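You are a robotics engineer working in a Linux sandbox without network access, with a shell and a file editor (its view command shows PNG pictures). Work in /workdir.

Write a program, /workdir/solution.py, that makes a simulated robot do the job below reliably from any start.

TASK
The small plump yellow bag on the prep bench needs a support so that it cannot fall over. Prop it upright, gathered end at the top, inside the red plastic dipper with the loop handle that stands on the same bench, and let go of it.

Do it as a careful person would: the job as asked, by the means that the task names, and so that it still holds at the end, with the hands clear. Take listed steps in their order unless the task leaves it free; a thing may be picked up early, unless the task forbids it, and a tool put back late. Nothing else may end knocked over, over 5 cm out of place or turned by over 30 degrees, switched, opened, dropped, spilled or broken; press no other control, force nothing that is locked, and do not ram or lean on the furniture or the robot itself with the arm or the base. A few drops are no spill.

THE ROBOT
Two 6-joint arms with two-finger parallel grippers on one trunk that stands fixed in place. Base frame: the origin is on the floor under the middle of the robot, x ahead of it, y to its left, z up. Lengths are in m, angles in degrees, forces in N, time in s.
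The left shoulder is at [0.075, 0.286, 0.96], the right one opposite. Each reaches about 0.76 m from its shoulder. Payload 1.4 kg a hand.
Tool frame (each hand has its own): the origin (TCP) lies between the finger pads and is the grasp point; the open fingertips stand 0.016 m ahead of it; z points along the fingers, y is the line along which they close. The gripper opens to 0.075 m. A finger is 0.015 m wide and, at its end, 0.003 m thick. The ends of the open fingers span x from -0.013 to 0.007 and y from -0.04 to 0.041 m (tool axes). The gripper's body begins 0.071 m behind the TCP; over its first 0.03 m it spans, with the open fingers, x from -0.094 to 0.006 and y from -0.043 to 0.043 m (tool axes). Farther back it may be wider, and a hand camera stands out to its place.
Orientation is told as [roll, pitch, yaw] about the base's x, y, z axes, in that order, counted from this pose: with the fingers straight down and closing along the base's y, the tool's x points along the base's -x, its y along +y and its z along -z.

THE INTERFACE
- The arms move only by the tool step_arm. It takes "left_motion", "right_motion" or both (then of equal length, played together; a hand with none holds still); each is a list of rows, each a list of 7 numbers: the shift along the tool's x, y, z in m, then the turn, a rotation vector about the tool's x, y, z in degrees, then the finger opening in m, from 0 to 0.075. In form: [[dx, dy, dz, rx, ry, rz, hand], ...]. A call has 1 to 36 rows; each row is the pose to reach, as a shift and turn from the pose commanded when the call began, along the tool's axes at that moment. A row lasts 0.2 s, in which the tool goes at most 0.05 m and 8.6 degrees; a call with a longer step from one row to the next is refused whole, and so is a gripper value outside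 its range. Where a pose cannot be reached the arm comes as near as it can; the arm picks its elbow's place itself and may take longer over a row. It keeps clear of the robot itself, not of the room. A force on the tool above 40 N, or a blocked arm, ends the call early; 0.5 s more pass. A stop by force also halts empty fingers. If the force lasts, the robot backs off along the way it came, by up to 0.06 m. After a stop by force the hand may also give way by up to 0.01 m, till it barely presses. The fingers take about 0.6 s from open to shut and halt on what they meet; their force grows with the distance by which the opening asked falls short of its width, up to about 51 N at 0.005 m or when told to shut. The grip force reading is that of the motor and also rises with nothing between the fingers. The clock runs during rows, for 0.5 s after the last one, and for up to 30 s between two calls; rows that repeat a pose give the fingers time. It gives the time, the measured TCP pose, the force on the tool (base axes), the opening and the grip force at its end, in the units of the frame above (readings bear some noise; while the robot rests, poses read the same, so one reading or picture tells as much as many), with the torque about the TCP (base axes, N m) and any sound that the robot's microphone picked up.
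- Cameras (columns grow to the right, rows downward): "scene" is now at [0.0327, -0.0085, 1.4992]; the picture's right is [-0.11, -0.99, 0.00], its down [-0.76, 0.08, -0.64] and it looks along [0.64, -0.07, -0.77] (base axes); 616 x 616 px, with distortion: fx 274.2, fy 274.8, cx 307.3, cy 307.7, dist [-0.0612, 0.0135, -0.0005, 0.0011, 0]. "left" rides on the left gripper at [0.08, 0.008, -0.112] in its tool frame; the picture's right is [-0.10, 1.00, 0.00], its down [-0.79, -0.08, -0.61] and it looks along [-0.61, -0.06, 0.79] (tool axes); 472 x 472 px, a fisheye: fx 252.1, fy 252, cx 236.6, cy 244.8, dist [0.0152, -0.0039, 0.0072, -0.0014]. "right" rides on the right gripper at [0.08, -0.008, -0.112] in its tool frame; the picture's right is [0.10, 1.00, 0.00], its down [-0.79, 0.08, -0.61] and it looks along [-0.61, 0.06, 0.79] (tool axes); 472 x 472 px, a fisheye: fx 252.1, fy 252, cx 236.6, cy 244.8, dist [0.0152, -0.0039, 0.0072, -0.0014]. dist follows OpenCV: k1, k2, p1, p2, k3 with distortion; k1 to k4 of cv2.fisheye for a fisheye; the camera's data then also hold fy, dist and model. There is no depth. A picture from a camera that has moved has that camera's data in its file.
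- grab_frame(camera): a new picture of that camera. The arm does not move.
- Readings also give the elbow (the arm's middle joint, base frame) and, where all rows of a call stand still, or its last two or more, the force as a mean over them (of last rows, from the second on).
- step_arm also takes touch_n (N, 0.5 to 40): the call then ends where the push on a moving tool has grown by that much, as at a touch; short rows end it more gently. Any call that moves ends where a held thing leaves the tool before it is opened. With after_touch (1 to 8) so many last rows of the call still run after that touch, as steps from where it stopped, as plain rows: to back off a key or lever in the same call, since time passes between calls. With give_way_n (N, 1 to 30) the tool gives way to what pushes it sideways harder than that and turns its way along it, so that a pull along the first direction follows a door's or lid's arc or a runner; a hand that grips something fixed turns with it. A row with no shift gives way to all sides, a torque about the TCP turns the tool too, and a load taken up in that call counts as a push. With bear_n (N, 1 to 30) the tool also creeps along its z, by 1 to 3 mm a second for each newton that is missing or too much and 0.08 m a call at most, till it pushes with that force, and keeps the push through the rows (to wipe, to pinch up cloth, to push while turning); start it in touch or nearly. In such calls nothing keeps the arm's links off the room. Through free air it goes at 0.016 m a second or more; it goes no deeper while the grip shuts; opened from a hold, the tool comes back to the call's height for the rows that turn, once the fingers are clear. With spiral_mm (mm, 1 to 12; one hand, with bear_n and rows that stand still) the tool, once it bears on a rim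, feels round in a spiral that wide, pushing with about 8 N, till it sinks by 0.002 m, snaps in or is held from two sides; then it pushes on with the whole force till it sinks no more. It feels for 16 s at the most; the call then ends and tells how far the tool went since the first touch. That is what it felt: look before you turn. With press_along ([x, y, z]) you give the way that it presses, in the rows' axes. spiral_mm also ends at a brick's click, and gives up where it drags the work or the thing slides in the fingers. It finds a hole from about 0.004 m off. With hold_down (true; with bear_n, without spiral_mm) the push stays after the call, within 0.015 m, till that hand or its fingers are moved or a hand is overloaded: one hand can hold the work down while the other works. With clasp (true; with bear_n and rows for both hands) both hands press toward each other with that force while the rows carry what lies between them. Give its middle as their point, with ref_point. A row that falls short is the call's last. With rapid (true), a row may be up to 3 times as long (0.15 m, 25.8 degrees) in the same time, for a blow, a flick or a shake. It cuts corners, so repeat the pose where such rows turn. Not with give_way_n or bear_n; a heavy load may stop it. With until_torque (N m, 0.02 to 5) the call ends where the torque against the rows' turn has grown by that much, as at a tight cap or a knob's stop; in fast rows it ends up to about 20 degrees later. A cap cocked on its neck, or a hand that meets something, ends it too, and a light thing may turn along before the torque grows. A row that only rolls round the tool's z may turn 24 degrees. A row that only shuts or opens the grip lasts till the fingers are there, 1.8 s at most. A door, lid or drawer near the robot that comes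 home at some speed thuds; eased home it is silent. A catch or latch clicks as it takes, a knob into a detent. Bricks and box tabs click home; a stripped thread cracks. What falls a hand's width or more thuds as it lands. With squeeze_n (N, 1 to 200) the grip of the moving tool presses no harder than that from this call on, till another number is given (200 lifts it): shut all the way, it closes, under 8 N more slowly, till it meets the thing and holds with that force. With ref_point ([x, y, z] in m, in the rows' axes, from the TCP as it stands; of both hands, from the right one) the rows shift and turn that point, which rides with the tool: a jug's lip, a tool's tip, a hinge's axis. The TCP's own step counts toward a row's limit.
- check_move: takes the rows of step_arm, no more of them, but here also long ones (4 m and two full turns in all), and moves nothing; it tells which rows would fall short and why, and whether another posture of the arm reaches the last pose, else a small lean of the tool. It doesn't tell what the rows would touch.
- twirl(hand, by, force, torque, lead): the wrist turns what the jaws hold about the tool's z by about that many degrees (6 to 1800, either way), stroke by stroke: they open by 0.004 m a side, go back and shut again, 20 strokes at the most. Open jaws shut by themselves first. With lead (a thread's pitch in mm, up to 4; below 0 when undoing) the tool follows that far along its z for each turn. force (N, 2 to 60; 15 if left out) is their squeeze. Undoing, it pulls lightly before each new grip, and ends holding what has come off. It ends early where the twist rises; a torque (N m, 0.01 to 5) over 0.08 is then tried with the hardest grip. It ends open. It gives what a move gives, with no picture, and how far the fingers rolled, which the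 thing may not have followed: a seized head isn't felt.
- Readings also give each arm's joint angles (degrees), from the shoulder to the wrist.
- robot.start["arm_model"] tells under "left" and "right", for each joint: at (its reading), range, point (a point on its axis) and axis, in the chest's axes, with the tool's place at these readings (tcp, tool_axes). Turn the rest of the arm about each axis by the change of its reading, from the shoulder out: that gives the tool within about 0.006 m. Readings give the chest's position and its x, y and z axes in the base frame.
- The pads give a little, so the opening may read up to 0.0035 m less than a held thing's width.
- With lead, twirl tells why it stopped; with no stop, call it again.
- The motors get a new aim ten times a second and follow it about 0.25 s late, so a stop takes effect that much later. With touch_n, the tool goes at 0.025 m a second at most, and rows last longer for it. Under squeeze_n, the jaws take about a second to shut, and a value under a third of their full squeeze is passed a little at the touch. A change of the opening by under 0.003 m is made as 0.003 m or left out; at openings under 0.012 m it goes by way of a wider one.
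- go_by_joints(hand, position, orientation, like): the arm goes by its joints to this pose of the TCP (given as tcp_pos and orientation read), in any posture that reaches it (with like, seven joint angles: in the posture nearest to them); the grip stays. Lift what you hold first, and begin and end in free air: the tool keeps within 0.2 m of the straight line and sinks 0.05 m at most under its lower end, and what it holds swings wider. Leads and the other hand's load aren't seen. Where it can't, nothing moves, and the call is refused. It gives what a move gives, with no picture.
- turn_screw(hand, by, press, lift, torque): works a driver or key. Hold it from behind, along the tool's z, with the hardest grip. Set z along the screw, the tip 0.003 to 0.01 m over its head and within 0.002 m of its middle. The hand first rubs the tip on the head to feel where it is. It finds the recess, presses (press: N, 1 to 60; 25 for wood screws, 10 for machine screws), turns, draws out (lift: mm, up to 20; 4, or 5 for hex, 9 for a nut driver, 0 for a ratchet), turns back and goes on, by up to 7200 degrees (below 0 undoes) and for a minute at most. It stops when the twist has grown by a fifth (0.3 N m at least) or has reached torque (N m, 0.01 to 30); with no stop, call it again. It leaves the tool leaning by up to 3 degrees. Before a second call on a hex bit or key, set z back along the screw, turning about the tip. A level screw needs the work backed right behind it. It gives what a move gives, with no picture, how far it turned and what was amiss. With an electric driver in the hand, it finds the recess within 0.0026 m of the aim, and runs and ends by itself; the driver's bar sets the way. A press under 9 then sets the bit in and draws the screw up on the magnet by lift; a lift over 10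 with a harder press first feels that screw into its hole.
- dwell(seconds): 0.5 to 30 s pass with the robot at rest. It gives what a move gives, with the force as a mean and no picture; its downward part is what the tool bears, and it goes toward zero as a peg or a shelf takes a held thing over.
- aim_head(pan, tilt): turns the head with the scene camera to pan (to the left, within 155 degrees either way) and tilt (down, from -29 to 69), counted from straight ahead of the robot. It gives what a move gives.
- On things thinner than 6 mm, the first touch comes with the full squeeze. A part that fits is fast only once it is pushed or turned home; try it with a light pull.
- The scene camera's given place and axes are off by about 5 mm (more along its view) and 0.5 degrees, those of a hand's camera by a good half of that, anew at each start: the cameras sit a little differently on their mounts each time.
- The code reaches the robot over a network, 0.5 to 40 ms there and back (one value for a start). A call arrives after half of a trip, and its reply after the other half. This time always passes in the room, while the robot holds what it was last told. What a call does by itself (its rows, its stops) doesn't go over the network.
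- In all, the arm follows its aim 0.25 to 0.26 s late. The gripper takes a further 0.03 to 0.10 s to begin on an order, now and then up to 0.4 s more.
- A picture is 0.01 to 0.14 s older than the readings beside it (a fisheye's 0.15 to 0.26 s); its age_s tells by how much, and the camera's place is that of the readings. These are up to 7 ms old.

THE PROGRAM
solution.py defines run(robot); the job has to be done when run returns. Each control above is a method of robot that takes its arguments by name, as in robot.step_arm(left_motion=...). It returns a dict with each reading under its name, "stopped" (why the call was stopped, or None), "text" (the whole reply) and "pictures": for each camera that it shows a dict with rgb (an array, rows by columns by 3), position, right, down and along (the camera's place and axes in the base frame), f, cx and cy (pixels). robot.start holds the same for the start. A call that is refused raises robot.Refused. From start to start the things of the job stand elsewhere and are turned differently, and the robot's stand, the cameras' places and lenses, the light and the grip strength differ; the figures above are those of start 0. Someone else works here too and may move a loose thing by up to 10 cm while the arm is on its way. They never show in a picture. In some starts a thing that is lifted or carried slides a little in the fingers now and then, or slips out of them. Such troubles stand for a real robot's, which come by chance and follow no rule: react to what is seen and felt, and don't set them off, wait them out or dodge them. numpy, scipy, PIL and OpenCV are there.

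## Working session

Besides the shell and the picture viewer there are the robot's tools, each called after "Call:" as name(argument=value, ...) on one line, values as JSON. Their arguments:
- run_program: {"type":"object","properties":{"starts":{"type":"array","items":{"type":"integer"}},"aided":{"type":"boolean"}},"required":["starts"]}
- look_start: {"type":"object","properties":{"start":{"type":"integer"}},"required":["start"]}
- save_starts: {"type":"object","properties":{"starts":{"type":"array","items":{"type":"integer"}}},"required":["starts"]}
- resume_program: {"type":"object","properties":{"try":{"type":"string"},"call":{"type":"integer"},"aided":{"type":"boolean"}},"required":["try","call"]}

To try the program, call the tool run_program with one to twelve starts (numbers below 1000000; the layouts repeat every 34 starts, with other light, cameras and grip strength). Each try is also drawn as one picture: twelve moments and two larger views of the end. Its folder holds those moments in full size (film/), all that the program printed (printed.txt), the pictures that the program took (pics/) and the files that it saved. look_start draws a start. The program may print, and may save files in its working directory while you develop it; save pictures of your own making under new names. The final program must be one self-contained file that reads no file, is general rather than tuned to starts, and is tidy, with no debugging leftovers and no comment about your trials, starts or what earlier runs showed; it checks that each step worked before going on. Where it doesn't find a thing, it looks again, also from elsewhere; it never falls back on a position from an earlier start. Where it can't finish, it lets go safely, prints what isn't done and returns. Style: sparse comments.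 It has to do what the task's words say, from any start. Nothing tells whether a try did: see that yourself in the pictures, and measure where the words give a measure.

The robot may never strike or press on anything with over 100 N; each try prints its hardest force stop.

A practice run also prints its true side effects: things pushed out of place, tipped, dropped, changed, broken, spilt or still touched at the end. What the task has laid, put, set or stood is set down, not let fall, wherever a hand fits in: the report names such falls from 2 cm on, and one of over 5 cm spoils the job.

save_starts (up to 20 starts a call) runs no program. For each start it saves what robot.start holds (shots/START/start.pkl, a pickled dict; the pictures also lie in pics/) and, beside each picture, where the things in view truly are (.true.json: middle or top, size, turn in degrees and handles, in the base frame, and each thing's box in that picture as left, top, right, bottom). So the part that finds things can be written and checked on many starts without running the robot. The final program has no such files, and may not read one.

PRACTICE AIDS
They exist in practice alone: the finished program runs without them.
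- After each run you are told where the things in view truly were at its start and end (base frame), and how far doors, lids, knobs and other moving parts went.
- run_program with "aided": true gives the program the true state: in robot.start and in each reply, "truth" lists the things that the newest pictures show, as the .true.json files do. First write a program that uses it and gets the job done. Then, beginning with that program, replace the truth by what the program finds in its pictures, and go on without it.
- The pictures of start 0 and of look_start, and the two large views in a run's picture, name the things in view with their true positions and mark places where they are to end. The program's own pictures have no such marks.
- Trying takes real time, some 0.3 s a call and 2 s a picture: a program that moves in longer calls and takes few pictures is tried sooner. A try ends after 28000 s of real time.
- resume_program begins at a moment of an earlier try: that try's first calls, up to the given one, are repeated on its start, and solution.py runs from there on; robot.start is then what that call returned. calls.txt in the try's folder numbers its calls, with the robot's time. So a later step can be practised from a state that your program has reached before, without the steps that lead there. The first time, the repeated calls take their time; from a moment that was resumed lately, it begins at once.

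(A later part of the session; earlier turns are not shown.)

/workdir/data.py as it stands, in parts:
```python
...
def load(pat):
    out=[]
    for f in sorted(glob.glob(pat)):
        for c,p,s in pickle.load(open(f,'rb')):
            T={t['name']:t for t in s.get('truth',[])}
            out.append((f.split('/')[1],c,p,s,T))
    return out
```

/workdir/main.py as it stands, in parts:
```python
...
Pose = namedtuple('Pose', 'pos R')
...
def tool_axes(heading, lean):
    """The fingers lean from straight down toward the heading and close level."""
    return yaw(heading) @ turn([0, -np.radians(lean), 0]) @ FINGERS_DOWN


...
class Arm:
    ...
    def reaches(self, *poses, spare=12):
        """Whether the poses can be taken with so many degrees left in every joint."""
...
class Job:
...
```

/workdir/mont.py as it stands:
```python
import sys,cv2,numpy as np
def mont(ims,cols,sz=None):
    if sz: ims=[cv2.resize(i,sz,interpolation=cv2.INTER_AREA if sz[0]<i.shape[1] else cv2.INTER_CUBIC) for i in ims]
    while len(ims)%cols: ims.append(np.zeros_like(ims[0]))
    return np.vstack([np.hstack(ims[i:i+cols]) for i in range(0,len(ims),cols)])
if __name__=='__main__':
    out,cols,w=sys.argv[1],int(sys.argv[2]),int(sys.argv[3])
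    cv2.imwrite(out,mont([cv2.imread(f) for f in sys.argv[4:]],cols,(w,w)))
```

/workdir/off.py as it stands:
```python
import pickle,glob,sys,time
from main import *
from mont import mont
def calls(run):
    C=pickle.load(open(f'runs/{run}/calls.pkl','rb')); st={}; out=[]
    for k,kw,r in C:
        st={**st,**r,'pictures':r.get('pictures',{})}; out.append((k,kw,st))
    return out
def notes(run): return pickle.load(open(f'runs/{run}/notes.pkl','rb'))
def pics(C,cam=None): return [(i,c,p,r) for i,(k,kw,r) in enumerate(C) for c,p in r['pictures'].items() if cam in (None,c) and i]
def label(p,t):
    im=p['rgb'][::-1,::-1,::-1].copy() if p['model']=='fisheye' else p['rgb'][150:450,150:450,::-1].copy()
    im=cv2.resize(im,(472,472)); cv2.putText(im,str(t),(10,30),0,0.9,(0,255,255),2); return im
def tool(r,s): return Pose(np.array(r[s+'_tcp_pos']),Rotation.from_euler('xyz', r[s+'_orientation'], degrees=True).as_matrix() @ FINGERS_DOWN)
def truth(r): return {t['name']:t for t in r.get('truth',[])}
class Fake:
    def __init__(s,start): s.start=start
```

Call:
run_program(starts=[0,2,3,5,7,12], aided=true)

```text
start 0: the program ran to its end; ended at 56 s after 42 calls; force stops 0; side effects: mung bean packet is still touched; picture: runs/012_start0/film.png
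truly, at the start (base frame, m): mung bean packet middle [0.534, -0.179, 0.857], turned -66.0 degrees; water dipper middle [0.532, 0.145, 0.845], turned 138.0 degrees
truly, at the end (base frame, m): mung bean packet middle [0.533, -0.182, 0.875], turned -18.0 degrees; dipper top [0.55, 0.129, 0.804], turned 138.0 degrees; juice glass middle [0.8, -0.235, 0.848], turned -90.0 degrees; spoon drawer middle [0.653, 0.02, 0.689], slid to 0.0 (shut 0.0, open 0.315); water dipper middle [0.532, 0.145, 0.845], turned 138.0 degrees; sauce dish middle [0.81, 0.0, 0.813], turned -90.0 degrees; lime half middle [0.809, -0.39, 0.82], turned -90.0 degrees; lime half middle [0.84, -0.358, 0.821], turned 180.0 degrees; lime plate middle [0.84, -0.39, 0.812], turned -90.0 degrees; lime half middle [0.84, -0.423, 0.821], turned 0.0 degrees; soup spoon middle [0.789, 0.11, 0.806], turned 10.0 degrees; lime half middle [0.871, -0.39, 0.82], turned 90.0 degrees; utensil drawer middle [0.652, -0.53, 0.689], slid to 0.0 (shut 0.0, open 0.315)
truly, parts that move: spoon drawer slides from 0 (shut) to 315 (open) mm: 0 at the start, 0 to 0 on the way, 0 at the end; utensil drawer slides from 0 (shut) to 315 (open) mm: 0 at the start, 0 to 0 on the way, 0 at the end
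height 0.08 askew 12.186831963648729
lifted lean 67 tilt 10 centre [0.535, -0.18, 0.887] tcp [ 0.5373 -0.18    0.906 ] open 0.0499 f 14.4
near lean 68 tilt 9 centre [0.541, -0.179, 0.888] tcp [ 0.5433 -0.1785  0.9057] open 0.0499 f 14.6
pitched lean 19 tilt 49 centre [0.533, -0.182, 0.879] tcp [ 0.5472 -0.1787  0.8912] open 0.0499 f 14.7
squeeze 10 lean 19 tilt 49 centre [0.533, -0.182, 0.878] tcp [ 0.5476 -0.1782  0.8906] open 0.0499 f 10.7
squeeze 7 lean 19 tilt 49 centre [0.533, -0.182, 0.878] tcp [ 0.5476 -0.1782  0.8906] open 0.0499 f 10.4
squeeze 5 lean 19 tilt 49 centre [0.533, -0.182, 0.878] tcp [ 0.5478 -0.1778  0.8907] open 0.0502 f 5.4
squeeze 4 lean 19 tilt 49 centre [0.533, -0.182, 0.878] tcp [ 0.5478 -0.1778  0.8907] open 0.0502 f 5.6
squeeze 3 lean 19 tilt 49 centre [0.533, -0.182, 0.878] tcp [ 0.5478 -0.1778  0.8907] open 0.0502 f 5.6
squeeze 2 lean 19 tilt 49 centre [0.533, -0.182, 0.878] tcp [ 0.5478 -0.1778  0.8907] open 0.0502 f 5.7
squeeze 1 lean 19 tilt 49 centre [0.533, -0.182, 0.875] tcp [ 0.5478 -0.1785  0.888 ] open 0.0502 f 5.3

start 2: the program ran to its end; ended at 50 s after 42 calls; force stops 0; side effects: mung bean packet is still touched; picture: runs/012_start2/film.png
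truly, at the start (base frame, m): mung bean packet middle [0.631, -0.185, 0.857], turned -25.0 degrees; water dipper middle [0.522, 0.07, 0.845], turned -77.0 degrees
truly, at the end (base frame, m): mung bean packet middle [0.539, -0.211, 0.861], turned 28.0 degrees; dipper top [0.516, 0.093, 0.804], turned -77.0 degrees; juice glass middle [0.8, -0.235, 0.848], turned -90.0 degrees; water dipper middle [0.522, 0.07, 0.845], turned -77.0 degrees; lime half middle [0.809, -0.39, 0.82], turned -90.0 degrees; spoon drawer middle [0.653, 0.02, 0.689], slid to 0.0 (shut 0.0, open 0.315); lime half middle [0.84, -0.358, 0.821], turned 180.0 degrees; sauce dish middle [0.81, 0.0, 0.813], turned -90.0 degrees; lime plate middle [0.84, -0.39, 0.812], turned -90.0 degrees; lime half middle [0.84, -0.423, 0.821], turned 0.0 degrees; lime half middle [0.871, -0.39, 0.82], turned 90.0 degrees; utensil drawer middle [0.652, -0.53, 0.689], slid to 0.0 (shut 0.0, open 0.315); soup spoon middle [0.789, 0.11, 0.806], turned 10.0 degrees
truly, parts that move: spoon drawer slides from 0 (shut) to 315 (open) mm: 0 at the start, 0 to 0 on the way, 0 at the end; utensil drawer slides from 0 (shut) to 315 (open) mm: 0 at the start, 0 to 0 on the way, 0 at the end
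height 0.088 askew 15.740872344240472
lifted lean 68 tilt 2 centre [0.631, -0.183, 0.884] tcp [ 0.6306 -0.187   0.9311] open 0.0563 f 17.2
near lean 68 tilt 2 centre [0.549, -0.197, 0.885] tcp [ 0.5505 -0.2008  0.9306] open 0.0563 f 16.9
pitched lean 19 tilt 48 centre [0.525, -0.206, 0.891] tcp [ 0.5534 -0.2038  0.9156] open 0.0563 f 17.0
squeeze 10 lean 19 tilt 43 centre [0.526, -0.205, 0.89] tcp [ 0.5527 -0.2037  0.9164] open 0.0563 f 10.5
squeeze 7 lean 19 tilt 43 centre [0.526, -0.205, 0.89] tcp [ 0.5527 -0.2037  0.9164] open 0.0563 f 10.7
squeeze 5 lean 19 tilt 10 centre [0.539, -0.211, 0.861] tcp [ 0.5524 -0.2037  0.9164] open 0.0551 f 4.7
squeeze 4 lean 19 tilt 10 centre [0.539, -0.211, 0.861] tcp [ 0.5524 -0.2037  0.9164] open 0.0551 f 5.7
squeeze 3 lean 19 tilt 10 centre [0.539, -0.211, 0.861] tcp [ 0.5524 -0.2037  0.9164] open 0.0551 f 5.0
squeeze 2 lean 19 tilt 10 centre [0.539, -0.211, 0.861] tcp [ 0.5524 -0.2037  0.9164] open 0.0551 f 5.2
squeeze 1 lean 19 tilt 10 centre [0.539, -0.211, 0.861] tcp [ 0.5524 -0.2037  0.9164] open 0.0551 f 5.1

start 3: the program ran to its end; ended at 53 s after 42 calls; force stops 0; side effects: mung bean packet is still touched; picture: runs/012_start3/film.png
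truly, at the start (base frame, m): mung bean packet middle [0.516, -0.061, 0.857], turned 155.0 degrees; water dipper middle [0.599, 0.124, 0.845], turned 89.0 degrees
truly, at the end (base frame, m): mung bean packet middle [0.495, -0.073, 0.869], turned 179.0 degrees; water dipper middle [0.599, 0.124, 0.845], turned 89.0 degrees; spoon drawer middle [0.653, 0.07, 0.689], slid to 0.0 (shut 0.0, open 0.315); juice glass middle [0.8, -0.185, 0.848], turned -90.0 degrees; sauce dish middle [0.81, 0.05, 0.813], turned -90.0 degrees; soup spoon middle [0.79, 0.16, 0.806], turned 10.0 degrees; lime half middle [0.809, -0.34, 0.82], turned -90.0 degrees; lime half middle [0.84, -0.308, 0.821], turned 180.0 degrees; lime plate middle [0.84, -0.34, 0.812], turned -90.0 degrees
truly, parts that move: spoon drawer slides from 0 (shut) to 315 (open) mm: 0 at the start, 0 to 0 on the way, 0 at the end
height 0.08 askew 14.509017164937092
lifted lean 68 tilt 4 centre [0.514, -0.063, 0.882] tcp [ 0.5212 -0.0616  0.9037] open 0.053 f 15.8
near lean 68 tilt 3 centre [0.499, -0.074, 0.881] tcp [ 0.5024 -0.0707  0.9038] open 0.053 f 15.8
pitched lean 19 tilt 38 centre [0.494, -0.073, 0.87] tcp [ 0.5064 -0.0697  0.889 ] open 0.0508 f 15.4
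squeeze 10 lean 19 tilt 38 centre [0.494, -0.073, 0.87] tcp [ 0.5066 -0.0696  0.8891] open 0.051 f 11.5
squeeze 7 lean 19 tilt 38 centre [0.494, -0.073, 0.87] tcp [ 0.5066 -0.0696  0.8891] open 0.051 f 11.4
squeeze 5 lean 19 tilt 38 centre [0.494, -0.073, 0.87] tcp [ 0.5068 -0.0693  0.889 ] open 0.051 f 6.6
squeeze 4 lean 19 tilt 38 centre [0.494, -0.073, 0.87] tcp [ 0.5068 -0.0693  0.889 ] open 0.051 f 6.6
squeeze 3 lean 19 tilt 38 centre [0.494, -0.073, 0.87] tcp [ 0.5068 -0.0693  0.889 ] open 0.051 f 5.9
squeeze 2 lean 19 tilt 38 centre [0.494, -0.073, 0.87] tcp [ 0.5068 -0.0693  0.889 ] open 0.051 f 5.6
squeeze 1 lean 19 tilt 38 centre [0.495, -0.073, 0.869] tcp [ 0.5069 -0.0689  0.8884] open 0.051 f 5.6

start 5: the program ran to its end; ended at 51 s after 42 calls; force stops 0; side effects: mung bean packet is still touched; picture: runs/012_start5/film.png
truly, at the start (base frame, m): mung bean packet middle [0.508, -0.113, 0.857], turned -96.0 degrees; dipper top [0.541, 0.143, 0.804], turned 66.0 degrees; water dipper middle [0.551, 0.164, 0.845], turned 66.0 degrees
truly, at the end (base frame, m): mung bean packet middle [0.512, -0.103, 0.86], turned -132.0 degrees; dipper top [0.541, 0.143, 0.804], turned 66.0 degrees; water dipper middle [0.551, 0.164, 0.845], turned 66.0 degrees; spoon drawer middle [0.653, 0.07, 0.689], slid to 0.0 (shut 0.0, open 0.315); juice glass middle [0.8, -0.185, 0.848], turned -90.0 degrees; sauce dish middle [0.81, 0.05, 0.813], turned -90.0 degrees; lime half middle [0.809, -0.34, 0.82], turned -90.0 degrees; lime half middle [0.84, -0.308, 0.821], turned 180.0 degrees; soup spoon middle [0.79, 0.16, 0.806], turned 10.0 degrees; lime plate middle [0.84, -0.34, 0.812], turned -90.0 degrees; lime half middle [0.84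, -0.373, 0.821], turned 0.0 degrees; lime half middle [0.871, -0.34, 0.82], turned 90.0 degrees; utensil drawer middle [0.652, -0.48, 0.689], slid to 0.0 (shut 0.0, open 0.315)
truly, parts that move: spoon drawer slides from 0 (shut) to 315 (open) mm: 0 at the start, 0 to 0 on the way, 0 at the end; utensil drawer slides from 0 (shut) to 315 (open) mm: 0 at the start, 0 to 0 on the way, 0 at the end
height 0.088 askew 12.119538775657531
lifted lean 68 tilt 1 centre [0.505, -0.113, 0.884] tcp [ 0.5189 -0.1135  0.898 ] open 0.0528 f 17.5
near lean 68 tilt 2 centre [0.51, -0.108, 0.891] tcp [ 0.5223 -0.1124  0.8981] open 0.0528 f 17.0
pitched lean 18 tilt 48 centre [0.506, -0.106, 0.862] tcp [ 0.5245 -0.1123  0.8809] open 0.0528 f 17.3
squeeze 10 lean 18 tilt 39 centre [0.512, -0.104, 0.86] tcp [ 0.5247 -0.1119  0.8815] open 0.0532 f 12.9
squeeze 7 lean 18 tilt 39 centre [0.512, -0.104, 0.86] tcp [ 0.5248 -0.1122  0.8815] open 0.0532 f 7.0
squeeze 5 lean 18 tilt 39 centre [0.512, -0.104, 0.86] tcp [ 0.5248 -0.1122  0.8815] open 0.0532 f 6.9
squeeze 4 lean 18 tilt 39 centre [0.512, -0.104, 0.86] tcp [ 0.5248 -0.1122  0.8815] open 0.0532 f 6.9
squeeze 3 lean 18 tilt 39 centre [0.512, -0.104, 0.86] tcp [ 0.5248 -0.1122  0.8815] open 0.0532 f 7.0
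squeeze 2 lean 18 tilt 39 centre [0.512, -0.104, 0.86] tcp [ 0.5248 -0.1121  0.8815] open 0.0532 f 5.9
squeeze 1 lean 18 tilt 39 centre [0.512, -0.103, 0.86] tcp [ 0.5252 -0.1124  0.8818] open 0.0532 f 5.7

start 7: the program ran to its end; ended at 56 s after 42 calls; force stops 0; side effects: mung bean packet is still touched; mung bean packet does not stay where it was left; picture: runs/012_start7/film.png
truly, at the start (base frame, m): mung bean packet middle [0.508, -0.139, 0.857], turned -53.0 degrees; water dipper middle [0.557, 0.039, 0.845], turned 147.0 degrees
truly, at the end (base frame, m): mung bean packet middle [0.532, -0.133, 0.866], turned 13.0 degrees; water dipper middle [0.557, 0.039, 0.845], turned 147.0 degrees; spoon drawer middle [0.653, 0.02, 0.689], slid to 0.0 (shut 0.0, open 0.315); juice glass middle [0.8, -0.235, 0.848], turned -90.0 degrees; sauce dish middle [0.81, 0.0, 0.813], turned -90.0 degrees; soup spoon middle [0.789, 0.11, 0.806], turned 10.0 degrees; lime half middle [0.809, -0.39, 0.82], turned -90.0 degrees; lime half middle [0.84, -0.358, 0.821], turned 180.0 degrees; lime plate middle [0.84, -0.39, 0.812], turned -90.0 degrees; lime half middle [0.84, -0.423, 0.821], turned 0.0 degrees; lime half middle [0.871, -0.39, 0.82], turned 90.0 degrees
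truly, parts that move: spoon drawer slides from 0 (shut) to 315 (open) mm: 0 at the start, 0 to 0 on the way, 0 at the end
height 0.088 askew 15.65798923360606
lifted lean 68 tilt 3 centre [0.509, -0.135, 0.884] tcp [ 0.5088 -0.1381  0.9225] open 0.0551 f 16.9
near lean 68 tilt 3 centre [0.522, -0.129, 0.887] tcp [ 0.5272 -0.13    0.9233] open 0.0551 f 16.9
pitched lean 19 tilt 48 centre [0.507, -0.14, 0.888] tcp [ 0.5347 -0.1322  0.9071] open 0.0551 f 16.3
squeeze 10 lean 19 tilt 5 centre [0.532, -0.133, 0.866] tcp [ 0.5343 -0.1323  0.9071] open 0.0544 f 5.6
squeeze 7 lean 19 tilt 5 centre [0.532, -0.133, 0.866] tcp [ 0.5343 -0.1323  0.9071] open 0.0544 f 5.9
squeeze 5 lean 19 tilt 5 centre [0.532, -0.133, 0.866] tcp [ 0.5343 -0.1323  0.9071] open 0.0544 f 5.7
squeeze 4 lean 19 tilt 5 centre [0.532, -0.133, 0.866] tcp [ 0.5343 -0.1323  0.9071] open 0.0544 f 5.9
squeeze 3 lean 19 tilt 5 centre [0.532, -0.133, 0.866] tcp [ 0.5343 -0.1323  0.9071] open 0.0544 f 6.3
squeeze 2 lean 19 tilt 5 centre [0.532, -0.133, 0.866] tcp [ 0.5343 -0.1323  0.9071] open 0.0544 f 6.0
squeeze 1 lean 19 tilt 5 centre [0.532, -0.133, 0.866] tcp [ 0.5344 -0.1325  0.9069] open 0.0544 f 5.6

start 12: the program ran to its end; ended at 55 s after 50 calls; force stops 0; side effects: mung bean packet is still touched; picture: runs/012_start12/film.png
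truly, at the start (base frame, m): mung bean packet middle [0.536, -0.18, 0.857], turned 177.0 degrees; water dipper middle [0.564, 0.092, 0.845], turned 13.0 degrees
truly, at the end (base frame, m): mung bean packet middle [0.538, -0.174, 0.862], turned 170.0 degrees; dipper top [0.541, 0.087, 0.804], turned 13.0 degrees; juice glass middle [0.8, -0.235, 0.848], turned -90.0 degrees; water dipper middle [0.564, 0.092, 0.845], turned 13.0 degrees; spoon drawer middle [0.653, 0.02, 0.689], slid to 0.0 (shut 0.0, open 0.315); sauce dish middle [0.81, 0.0, 0.813], turned -90.0 degrees; lime half middle [0.809, -0.39, 0.82], turned -90.0 degrees; lime half middle [0.84, -0.358, 0.821], turned 180.0 degrees; lime plate middle [0.84, -0.39, 0.812], turned -90.0 degrees; lime half middle [0.84, -0.423, 0.821], turned 0.0 degrees; soup spoon middle [0.789, 0.11, 0.806], turned 10.0 degrees; lime half middle [0.871, -0.39, 0.82], turned 90.0 degrees; utensil drawer middle [0.652, -0.53, 0.689], slid to 0.0 (shut 0.0, open 0.315)
truly, parts that move: spoon drawer slides from 0 (shut) to 315 (open) mm: 0 at the start, 0 to 0 on the way, 0 at the end; utensil drawer slides from 0 (shut) to 315 (open) mm: 0 at the start, 0 to 0 on the way, 0 at the end
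height 0.096 askew 13.12530637115492
lifted lean 68 tilt 1 centre [0.537, -0.18, 0.89] tcp [ 0.5314 -0.1755  0.9334] open 0.0554 f 17.5
near lean 68 tilt 1 centre [0.551, -0.179, 0.895] tcp [ 0.5441 -0.1737  0.9366] open 0.0554 f 17.7
pitched lean 18 tilt 41 centre [0.526, -0.185, 0.888] tcp [ 0.5447 -0.1731  0.9166] open 0.0554 f 16.5
squeeze 10 lean 18 tilt 16 centre [0.539, -0.174, 0.862] tcp [ 0.5448 -0.1733  0.9166] open 0.0525 f 5.6
squeeze 7 lean 18 tilt 16 centre [0.539, -0.174, 0.862] tcp [ 0.5448 -0.1733  0.9166] open 0.0525 f 5.9
squeeze 5 lean 18 tilt 16 centre [0.539, -0.174, 0.862] tcp [ 0.5448 -0.1733  0.9166] open 0.0525 f 5.8
squeeze 4 lean 18 tilt 16 centre [0.539, -0.174, 0.862] tcp [ 0.5448 -0.1733  0.9166] open 0.0525 f 6.1
squeeze 3 lean 18 tilt 16 centre [0.539, -0.174, 0.862] tcp [ 0.5448 -0.1733  0.9166] open 0.0525 f 4.8
squeeze 2 lean 18 tilt 16 centre [0.539, -0.174, 0.862] tcp [ 0.5448 -0.1733  0.9166] open 0.0525 f 5.6
squeeze 1 lean 18 tilt 16 centre [0.538, -0.174, 0.862] tcp [ 0.5442 -0.1733  0.9166] open 0.0525 f 5.7
```

```bash
cd /workdir && diff main_v1.py main.py | head -90; cat reach.py | head -40
```

```text
15a16
> BAG_THICK = 0.056
302a304,332
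> def standing(pos, R, base=BENCH):
>     return Pose(np.r_[pos[:2], base + BAG_MID], R)
> 
> 
> def lying(pos, heading, side):
>     """The bag on one of its flat sides, with the gathered end toward the heading."""
>     return Pose(np.r_[pos[:2], BENCH + BAG_THICK / 2], yaw(heading) @ turn([0, np.pi / 2, 0]) @ yaw(90 * side))
> 
> 
> def tilt(bag):
>     return angle(bag.R[:, 2], UP)
> 
> 
> def near_wall(view, dipper):
>     """The pixels where the dipper's wall hides what is inside it."""
>     return grown(view.silhouette(DIPPER, dipper) & ~view.silhouette(RIM, dipper), 5 if view.fisheye else 1)
> 
> 
> def likeliest(view, blob, guesses, hidden, shift, swing):
>     """The bag's pose that covers the blob best, and how well."""
>     points = view.outline(blob, hidden)
>     options = []
>     for guess in guesses:
>         pose = view.fit(BAG, points, guess, shift, swing, rough=True).pose
>         inside = view.silhouette(BAG, pose)
>         options.append(((inside & blob).sum() / ((inside & ~hidden) | blob).sum(), pose))
>     return max(options, key=lambda o: o[0])
> 
> 
304,305c334,336
<     """The bag in a scene picture."""
<     best = None
---
>     """The bag in a scene picture: standing on the bench, lying there, or in the dipper."""
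>     options = [(0.55, None)]
>     body = view.silhouette(DIPPER, dipper)
310,317c341,352
<         points = view.outline(blob)
<         for a in range(0, 360, 90):
<             fit = view.fit(BAG, points, Pose(np.r_[middle[:2], BENCH + BAG_MID], yaw(a)), [.03, .03, .002], [1, 1, 45], rough=True)
<             inside = view.silhouette(BAG, fit.pose)
<             overlap = (inside & blob).sum() / (inside | blob).sum()
<             if overlap > 0.55 and (best is None or overlap > best[0]):
<                 best = overlap, fit.pose
<     return best and best[1]
---
>         if view.silhouette(RIM, dipper)[blob].mean() > 0.3:
>             guesses = [standing(dipper.pos, yaw(a), dipper.pos[2] - DIPPER_DEPTH) for a in range(0, 360, 90)]
>             options.append(likeliest(view, blob, guesses, near_wall(view, dipper), [.01, .01, .003], [8, 8, 45]))
>             continue
>         hidden = grown(body, 2)
>         guesses = [standing(middle, yaw(a)) for a in range(0, 360, 90)]
>         options.append(likeliest(view, blob, guesses, hidden, [.03, .03, .002], [1, 1, 45]))
>         middle = view.at_height(centroid(blob), BENCH + BAG_THICK / 2)
>         guesses = [lying(middle, a, side) for a in range(0, 360, 45) for side in (-1, 1)]
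>         options.append(likeliest(view, blob, guesses, hidden, [.03, .03, .002], [3, 3, 20]))
>     global OPT; OPT = options
>     return max(options, key=lambda o: o[0])[1]
366,370d400
< def near_wall(view, dipper):
<     """The pixels where the dipper's wall hides what is inside it."""
<     return grown(view.silhouette(DIPPER, dipper) & ~view.silhouette(RIM, dipper), 5 if view.fisheye else 1)
< 
< 
526,529d555
< 
< 
< def standing(pos, R, base=BENCH):
<     return Pose(np.r_[pos[:2], base + BAG_MID], R)
import pickle
from lib import *
d=pickle.load(open('shots/0/start.pkl','rb'))
k=Kinematics(d['arm_model']['right'],d)
print(k.point[0])
for lean in [0,15,30,40,50,60,70,80,90]:
    out=[]
    for z in [0.86,0.90,0.98,1.02]:
      for spin in [0,90]:
        best=None
        q=k.at
        for r in np.arange(0.3,0.8,0.005):
            s=k.inverse(np.array([0.06+r,-0.3,z]),tool_axes(0,lean,spin),q)
            if s is not None and s[2]<np.radians(160) and s[2]>np.radians(15): best=r;q=s
        out.append((round(float(best),3)))
    print(lean,out,np.degrees(q).round())
```

```bash
cd /workdir && cat > r2.py <<'E'
from off import *
d=pickle.load(open('shots/0/start.pkl','rb'))
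job=Job(Fake(d)); arm=job.arms[1]
print(arm.base)
for z in (0.835,0.875):
  print('z',z,'max reach by heading offset (cols) and lean (rows)')
  offs=list(range(0,181,15)); print('     ',' '.join(f'{o:9d}' for o in offs))
  for lean in (-55,-45,-35,-25,-10,0,15,30,40,50,60):
    row=[]
    for off in offs:
        ok=[r for r in np.arange(0.36,0.76,0.02) if arm.reaches(Pose(np.array([0.06+r,-0.3,z]),tool_axes(off,lean)),spare=8)]
        row.append(f'{ok[0]:.2f}-{ok[-1]:.2f}' if ok else '    -    ')
    print(f'{lean:5d}',' '.join(row))
E
python3 r2.py
```

```text
[ 0.05988  -0.300124  0.919   ]
z 0.835 max reach by heading offset (cols) and lean (rows)
              0        15        30        45        60        75        90       105       120       135       150       165       180
  -55     -         -         -         -         -         -     0.36-0.42 0.36-0.52 0.36-0.50     -         -         -         -    
  -45     -         -         -         -         -     0.36-0.36 0.36-0.46 0.36-0.54 0.36-0.52     -         -         -         -    
  -35     -         -         -         -         -     0.36-0.40 0.36-0.48 0.36-0.54 0.36-0.54     -         -         -         -    
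  -25     -         -         -     0.36-0.36 0.36-0.40 0.36-0.44 0.36-0.50 0.36-0.54 0.36-0.50     -         -         -         -    
  -10 0.36-0.40 0.36-0.40 0.36-0.42 0.36-0.44 0.36-0.46 0.36-0.48 0.36-0.50 0.36-0.52 0.36-0.38     -         -         -         -    
    0 0.36-0.46 0.36-0.46 0.36-0.46 0.36-0.48 0.36-0.48 0.36-0.50 0.36-0.50 0.36-0.52     -         -         -         -         -    
   15 0.36-0.54 0.36-0.54 0.36-0.52 0.36-0.52 0.36-0.52 0.36-0.52 0.36-0.50 0.36-0.50     -         -         -         -         -    
   30 0.36-0.60 0.36-0.60 0.36-0.58 0.36-0.58 0.36-0.56 0.36-0.54 0.36-0.50     -         -         -         -         -         -    
   40 0.36-0.64 0.36-0.64 0.36-0.62 0.36-0.60 0.36-0.58 0.36-0.54 0.36-0.48     -         -         -         -         -         -    
   50 0.36-0.68 0.36-0.68 0.36-0.66 0.36-0.64 0.36-0.60 0.36-0.54 0.44-0.46     -         -         -         -         -         -    
   60 0.36-0.72 0.36-0.70 0.36-0.68 0.36-0.66 0.36-0.62 0.36-0.54     -         -         -         -         -         -         -    
z 0.875 max reach by heading offset (cols) and lean (rows)
              0        15        30        45        60        75        90       105       120       135       150       165       180
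  -55     -         -         -         -         -         -     0.36-0.40 0.36-0.54 0.36-0.50     -         -         -         -    
  -45     -         -         -         -         -         -     0.36-0.44 0.36-0.54 0.36-0.52     -         -         -         -    
  -35     -         -         -         -         -     0.36-0.38 0.36-0.46 0.36-0.54 0.36-0.54     -         -         -         -    
  -25     -         -         -         -     0.36-0.36 0.36-0.42 0.36-0.48 0.36-0.52 0.36-0.50     -         -         -         -    
  -10 0.36-0.38 0.36-0.38 0.36-0.38 0.36-0.40 0.36-0.42 0.36-0.46 0.36-0.48 0.36-0.52 0.36-0.38     -         -         -         -    
    0 0.36-0.44 0.36-0.44 0.36-0.44 0.36-0.46 0.36-0.46 0.36-0.48 0.36-0.48 0.36-0.50     -         -         -         -         -    
   15 0.36-0.52 0.36-0.52 0.36-0.52 0.36-0.52 0.36-0.50 0.36-0.50 0.36-0.48 0.36-0.46     -         -         -         -         -    
   30 0.36-0.58 0.36-0.58 0.36-0.58 0.36-0.56 0.36-0.54 0.36-0.52 0.36-0.48     -         -         -         -         -         -    
   40 0.36-0.64 0.36-0.62 0.36-0.62 0.36-0.60 0.36-0.56 0.36-0.52 0.36-0.46     -         -         -         -         -         -    
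   50 0.36-0.68 0.36-0.66 0.36-0.66 0.36-0.62 0.36-0.58 0.36-0.54     -         -         -         -         -         -         -    
   60 0.36-0.70 0.36-0.70 0.36-0.68 0.36-0.66 0.36-0.60 0.36-0.54     -         -         -         -         -         -         -    
```

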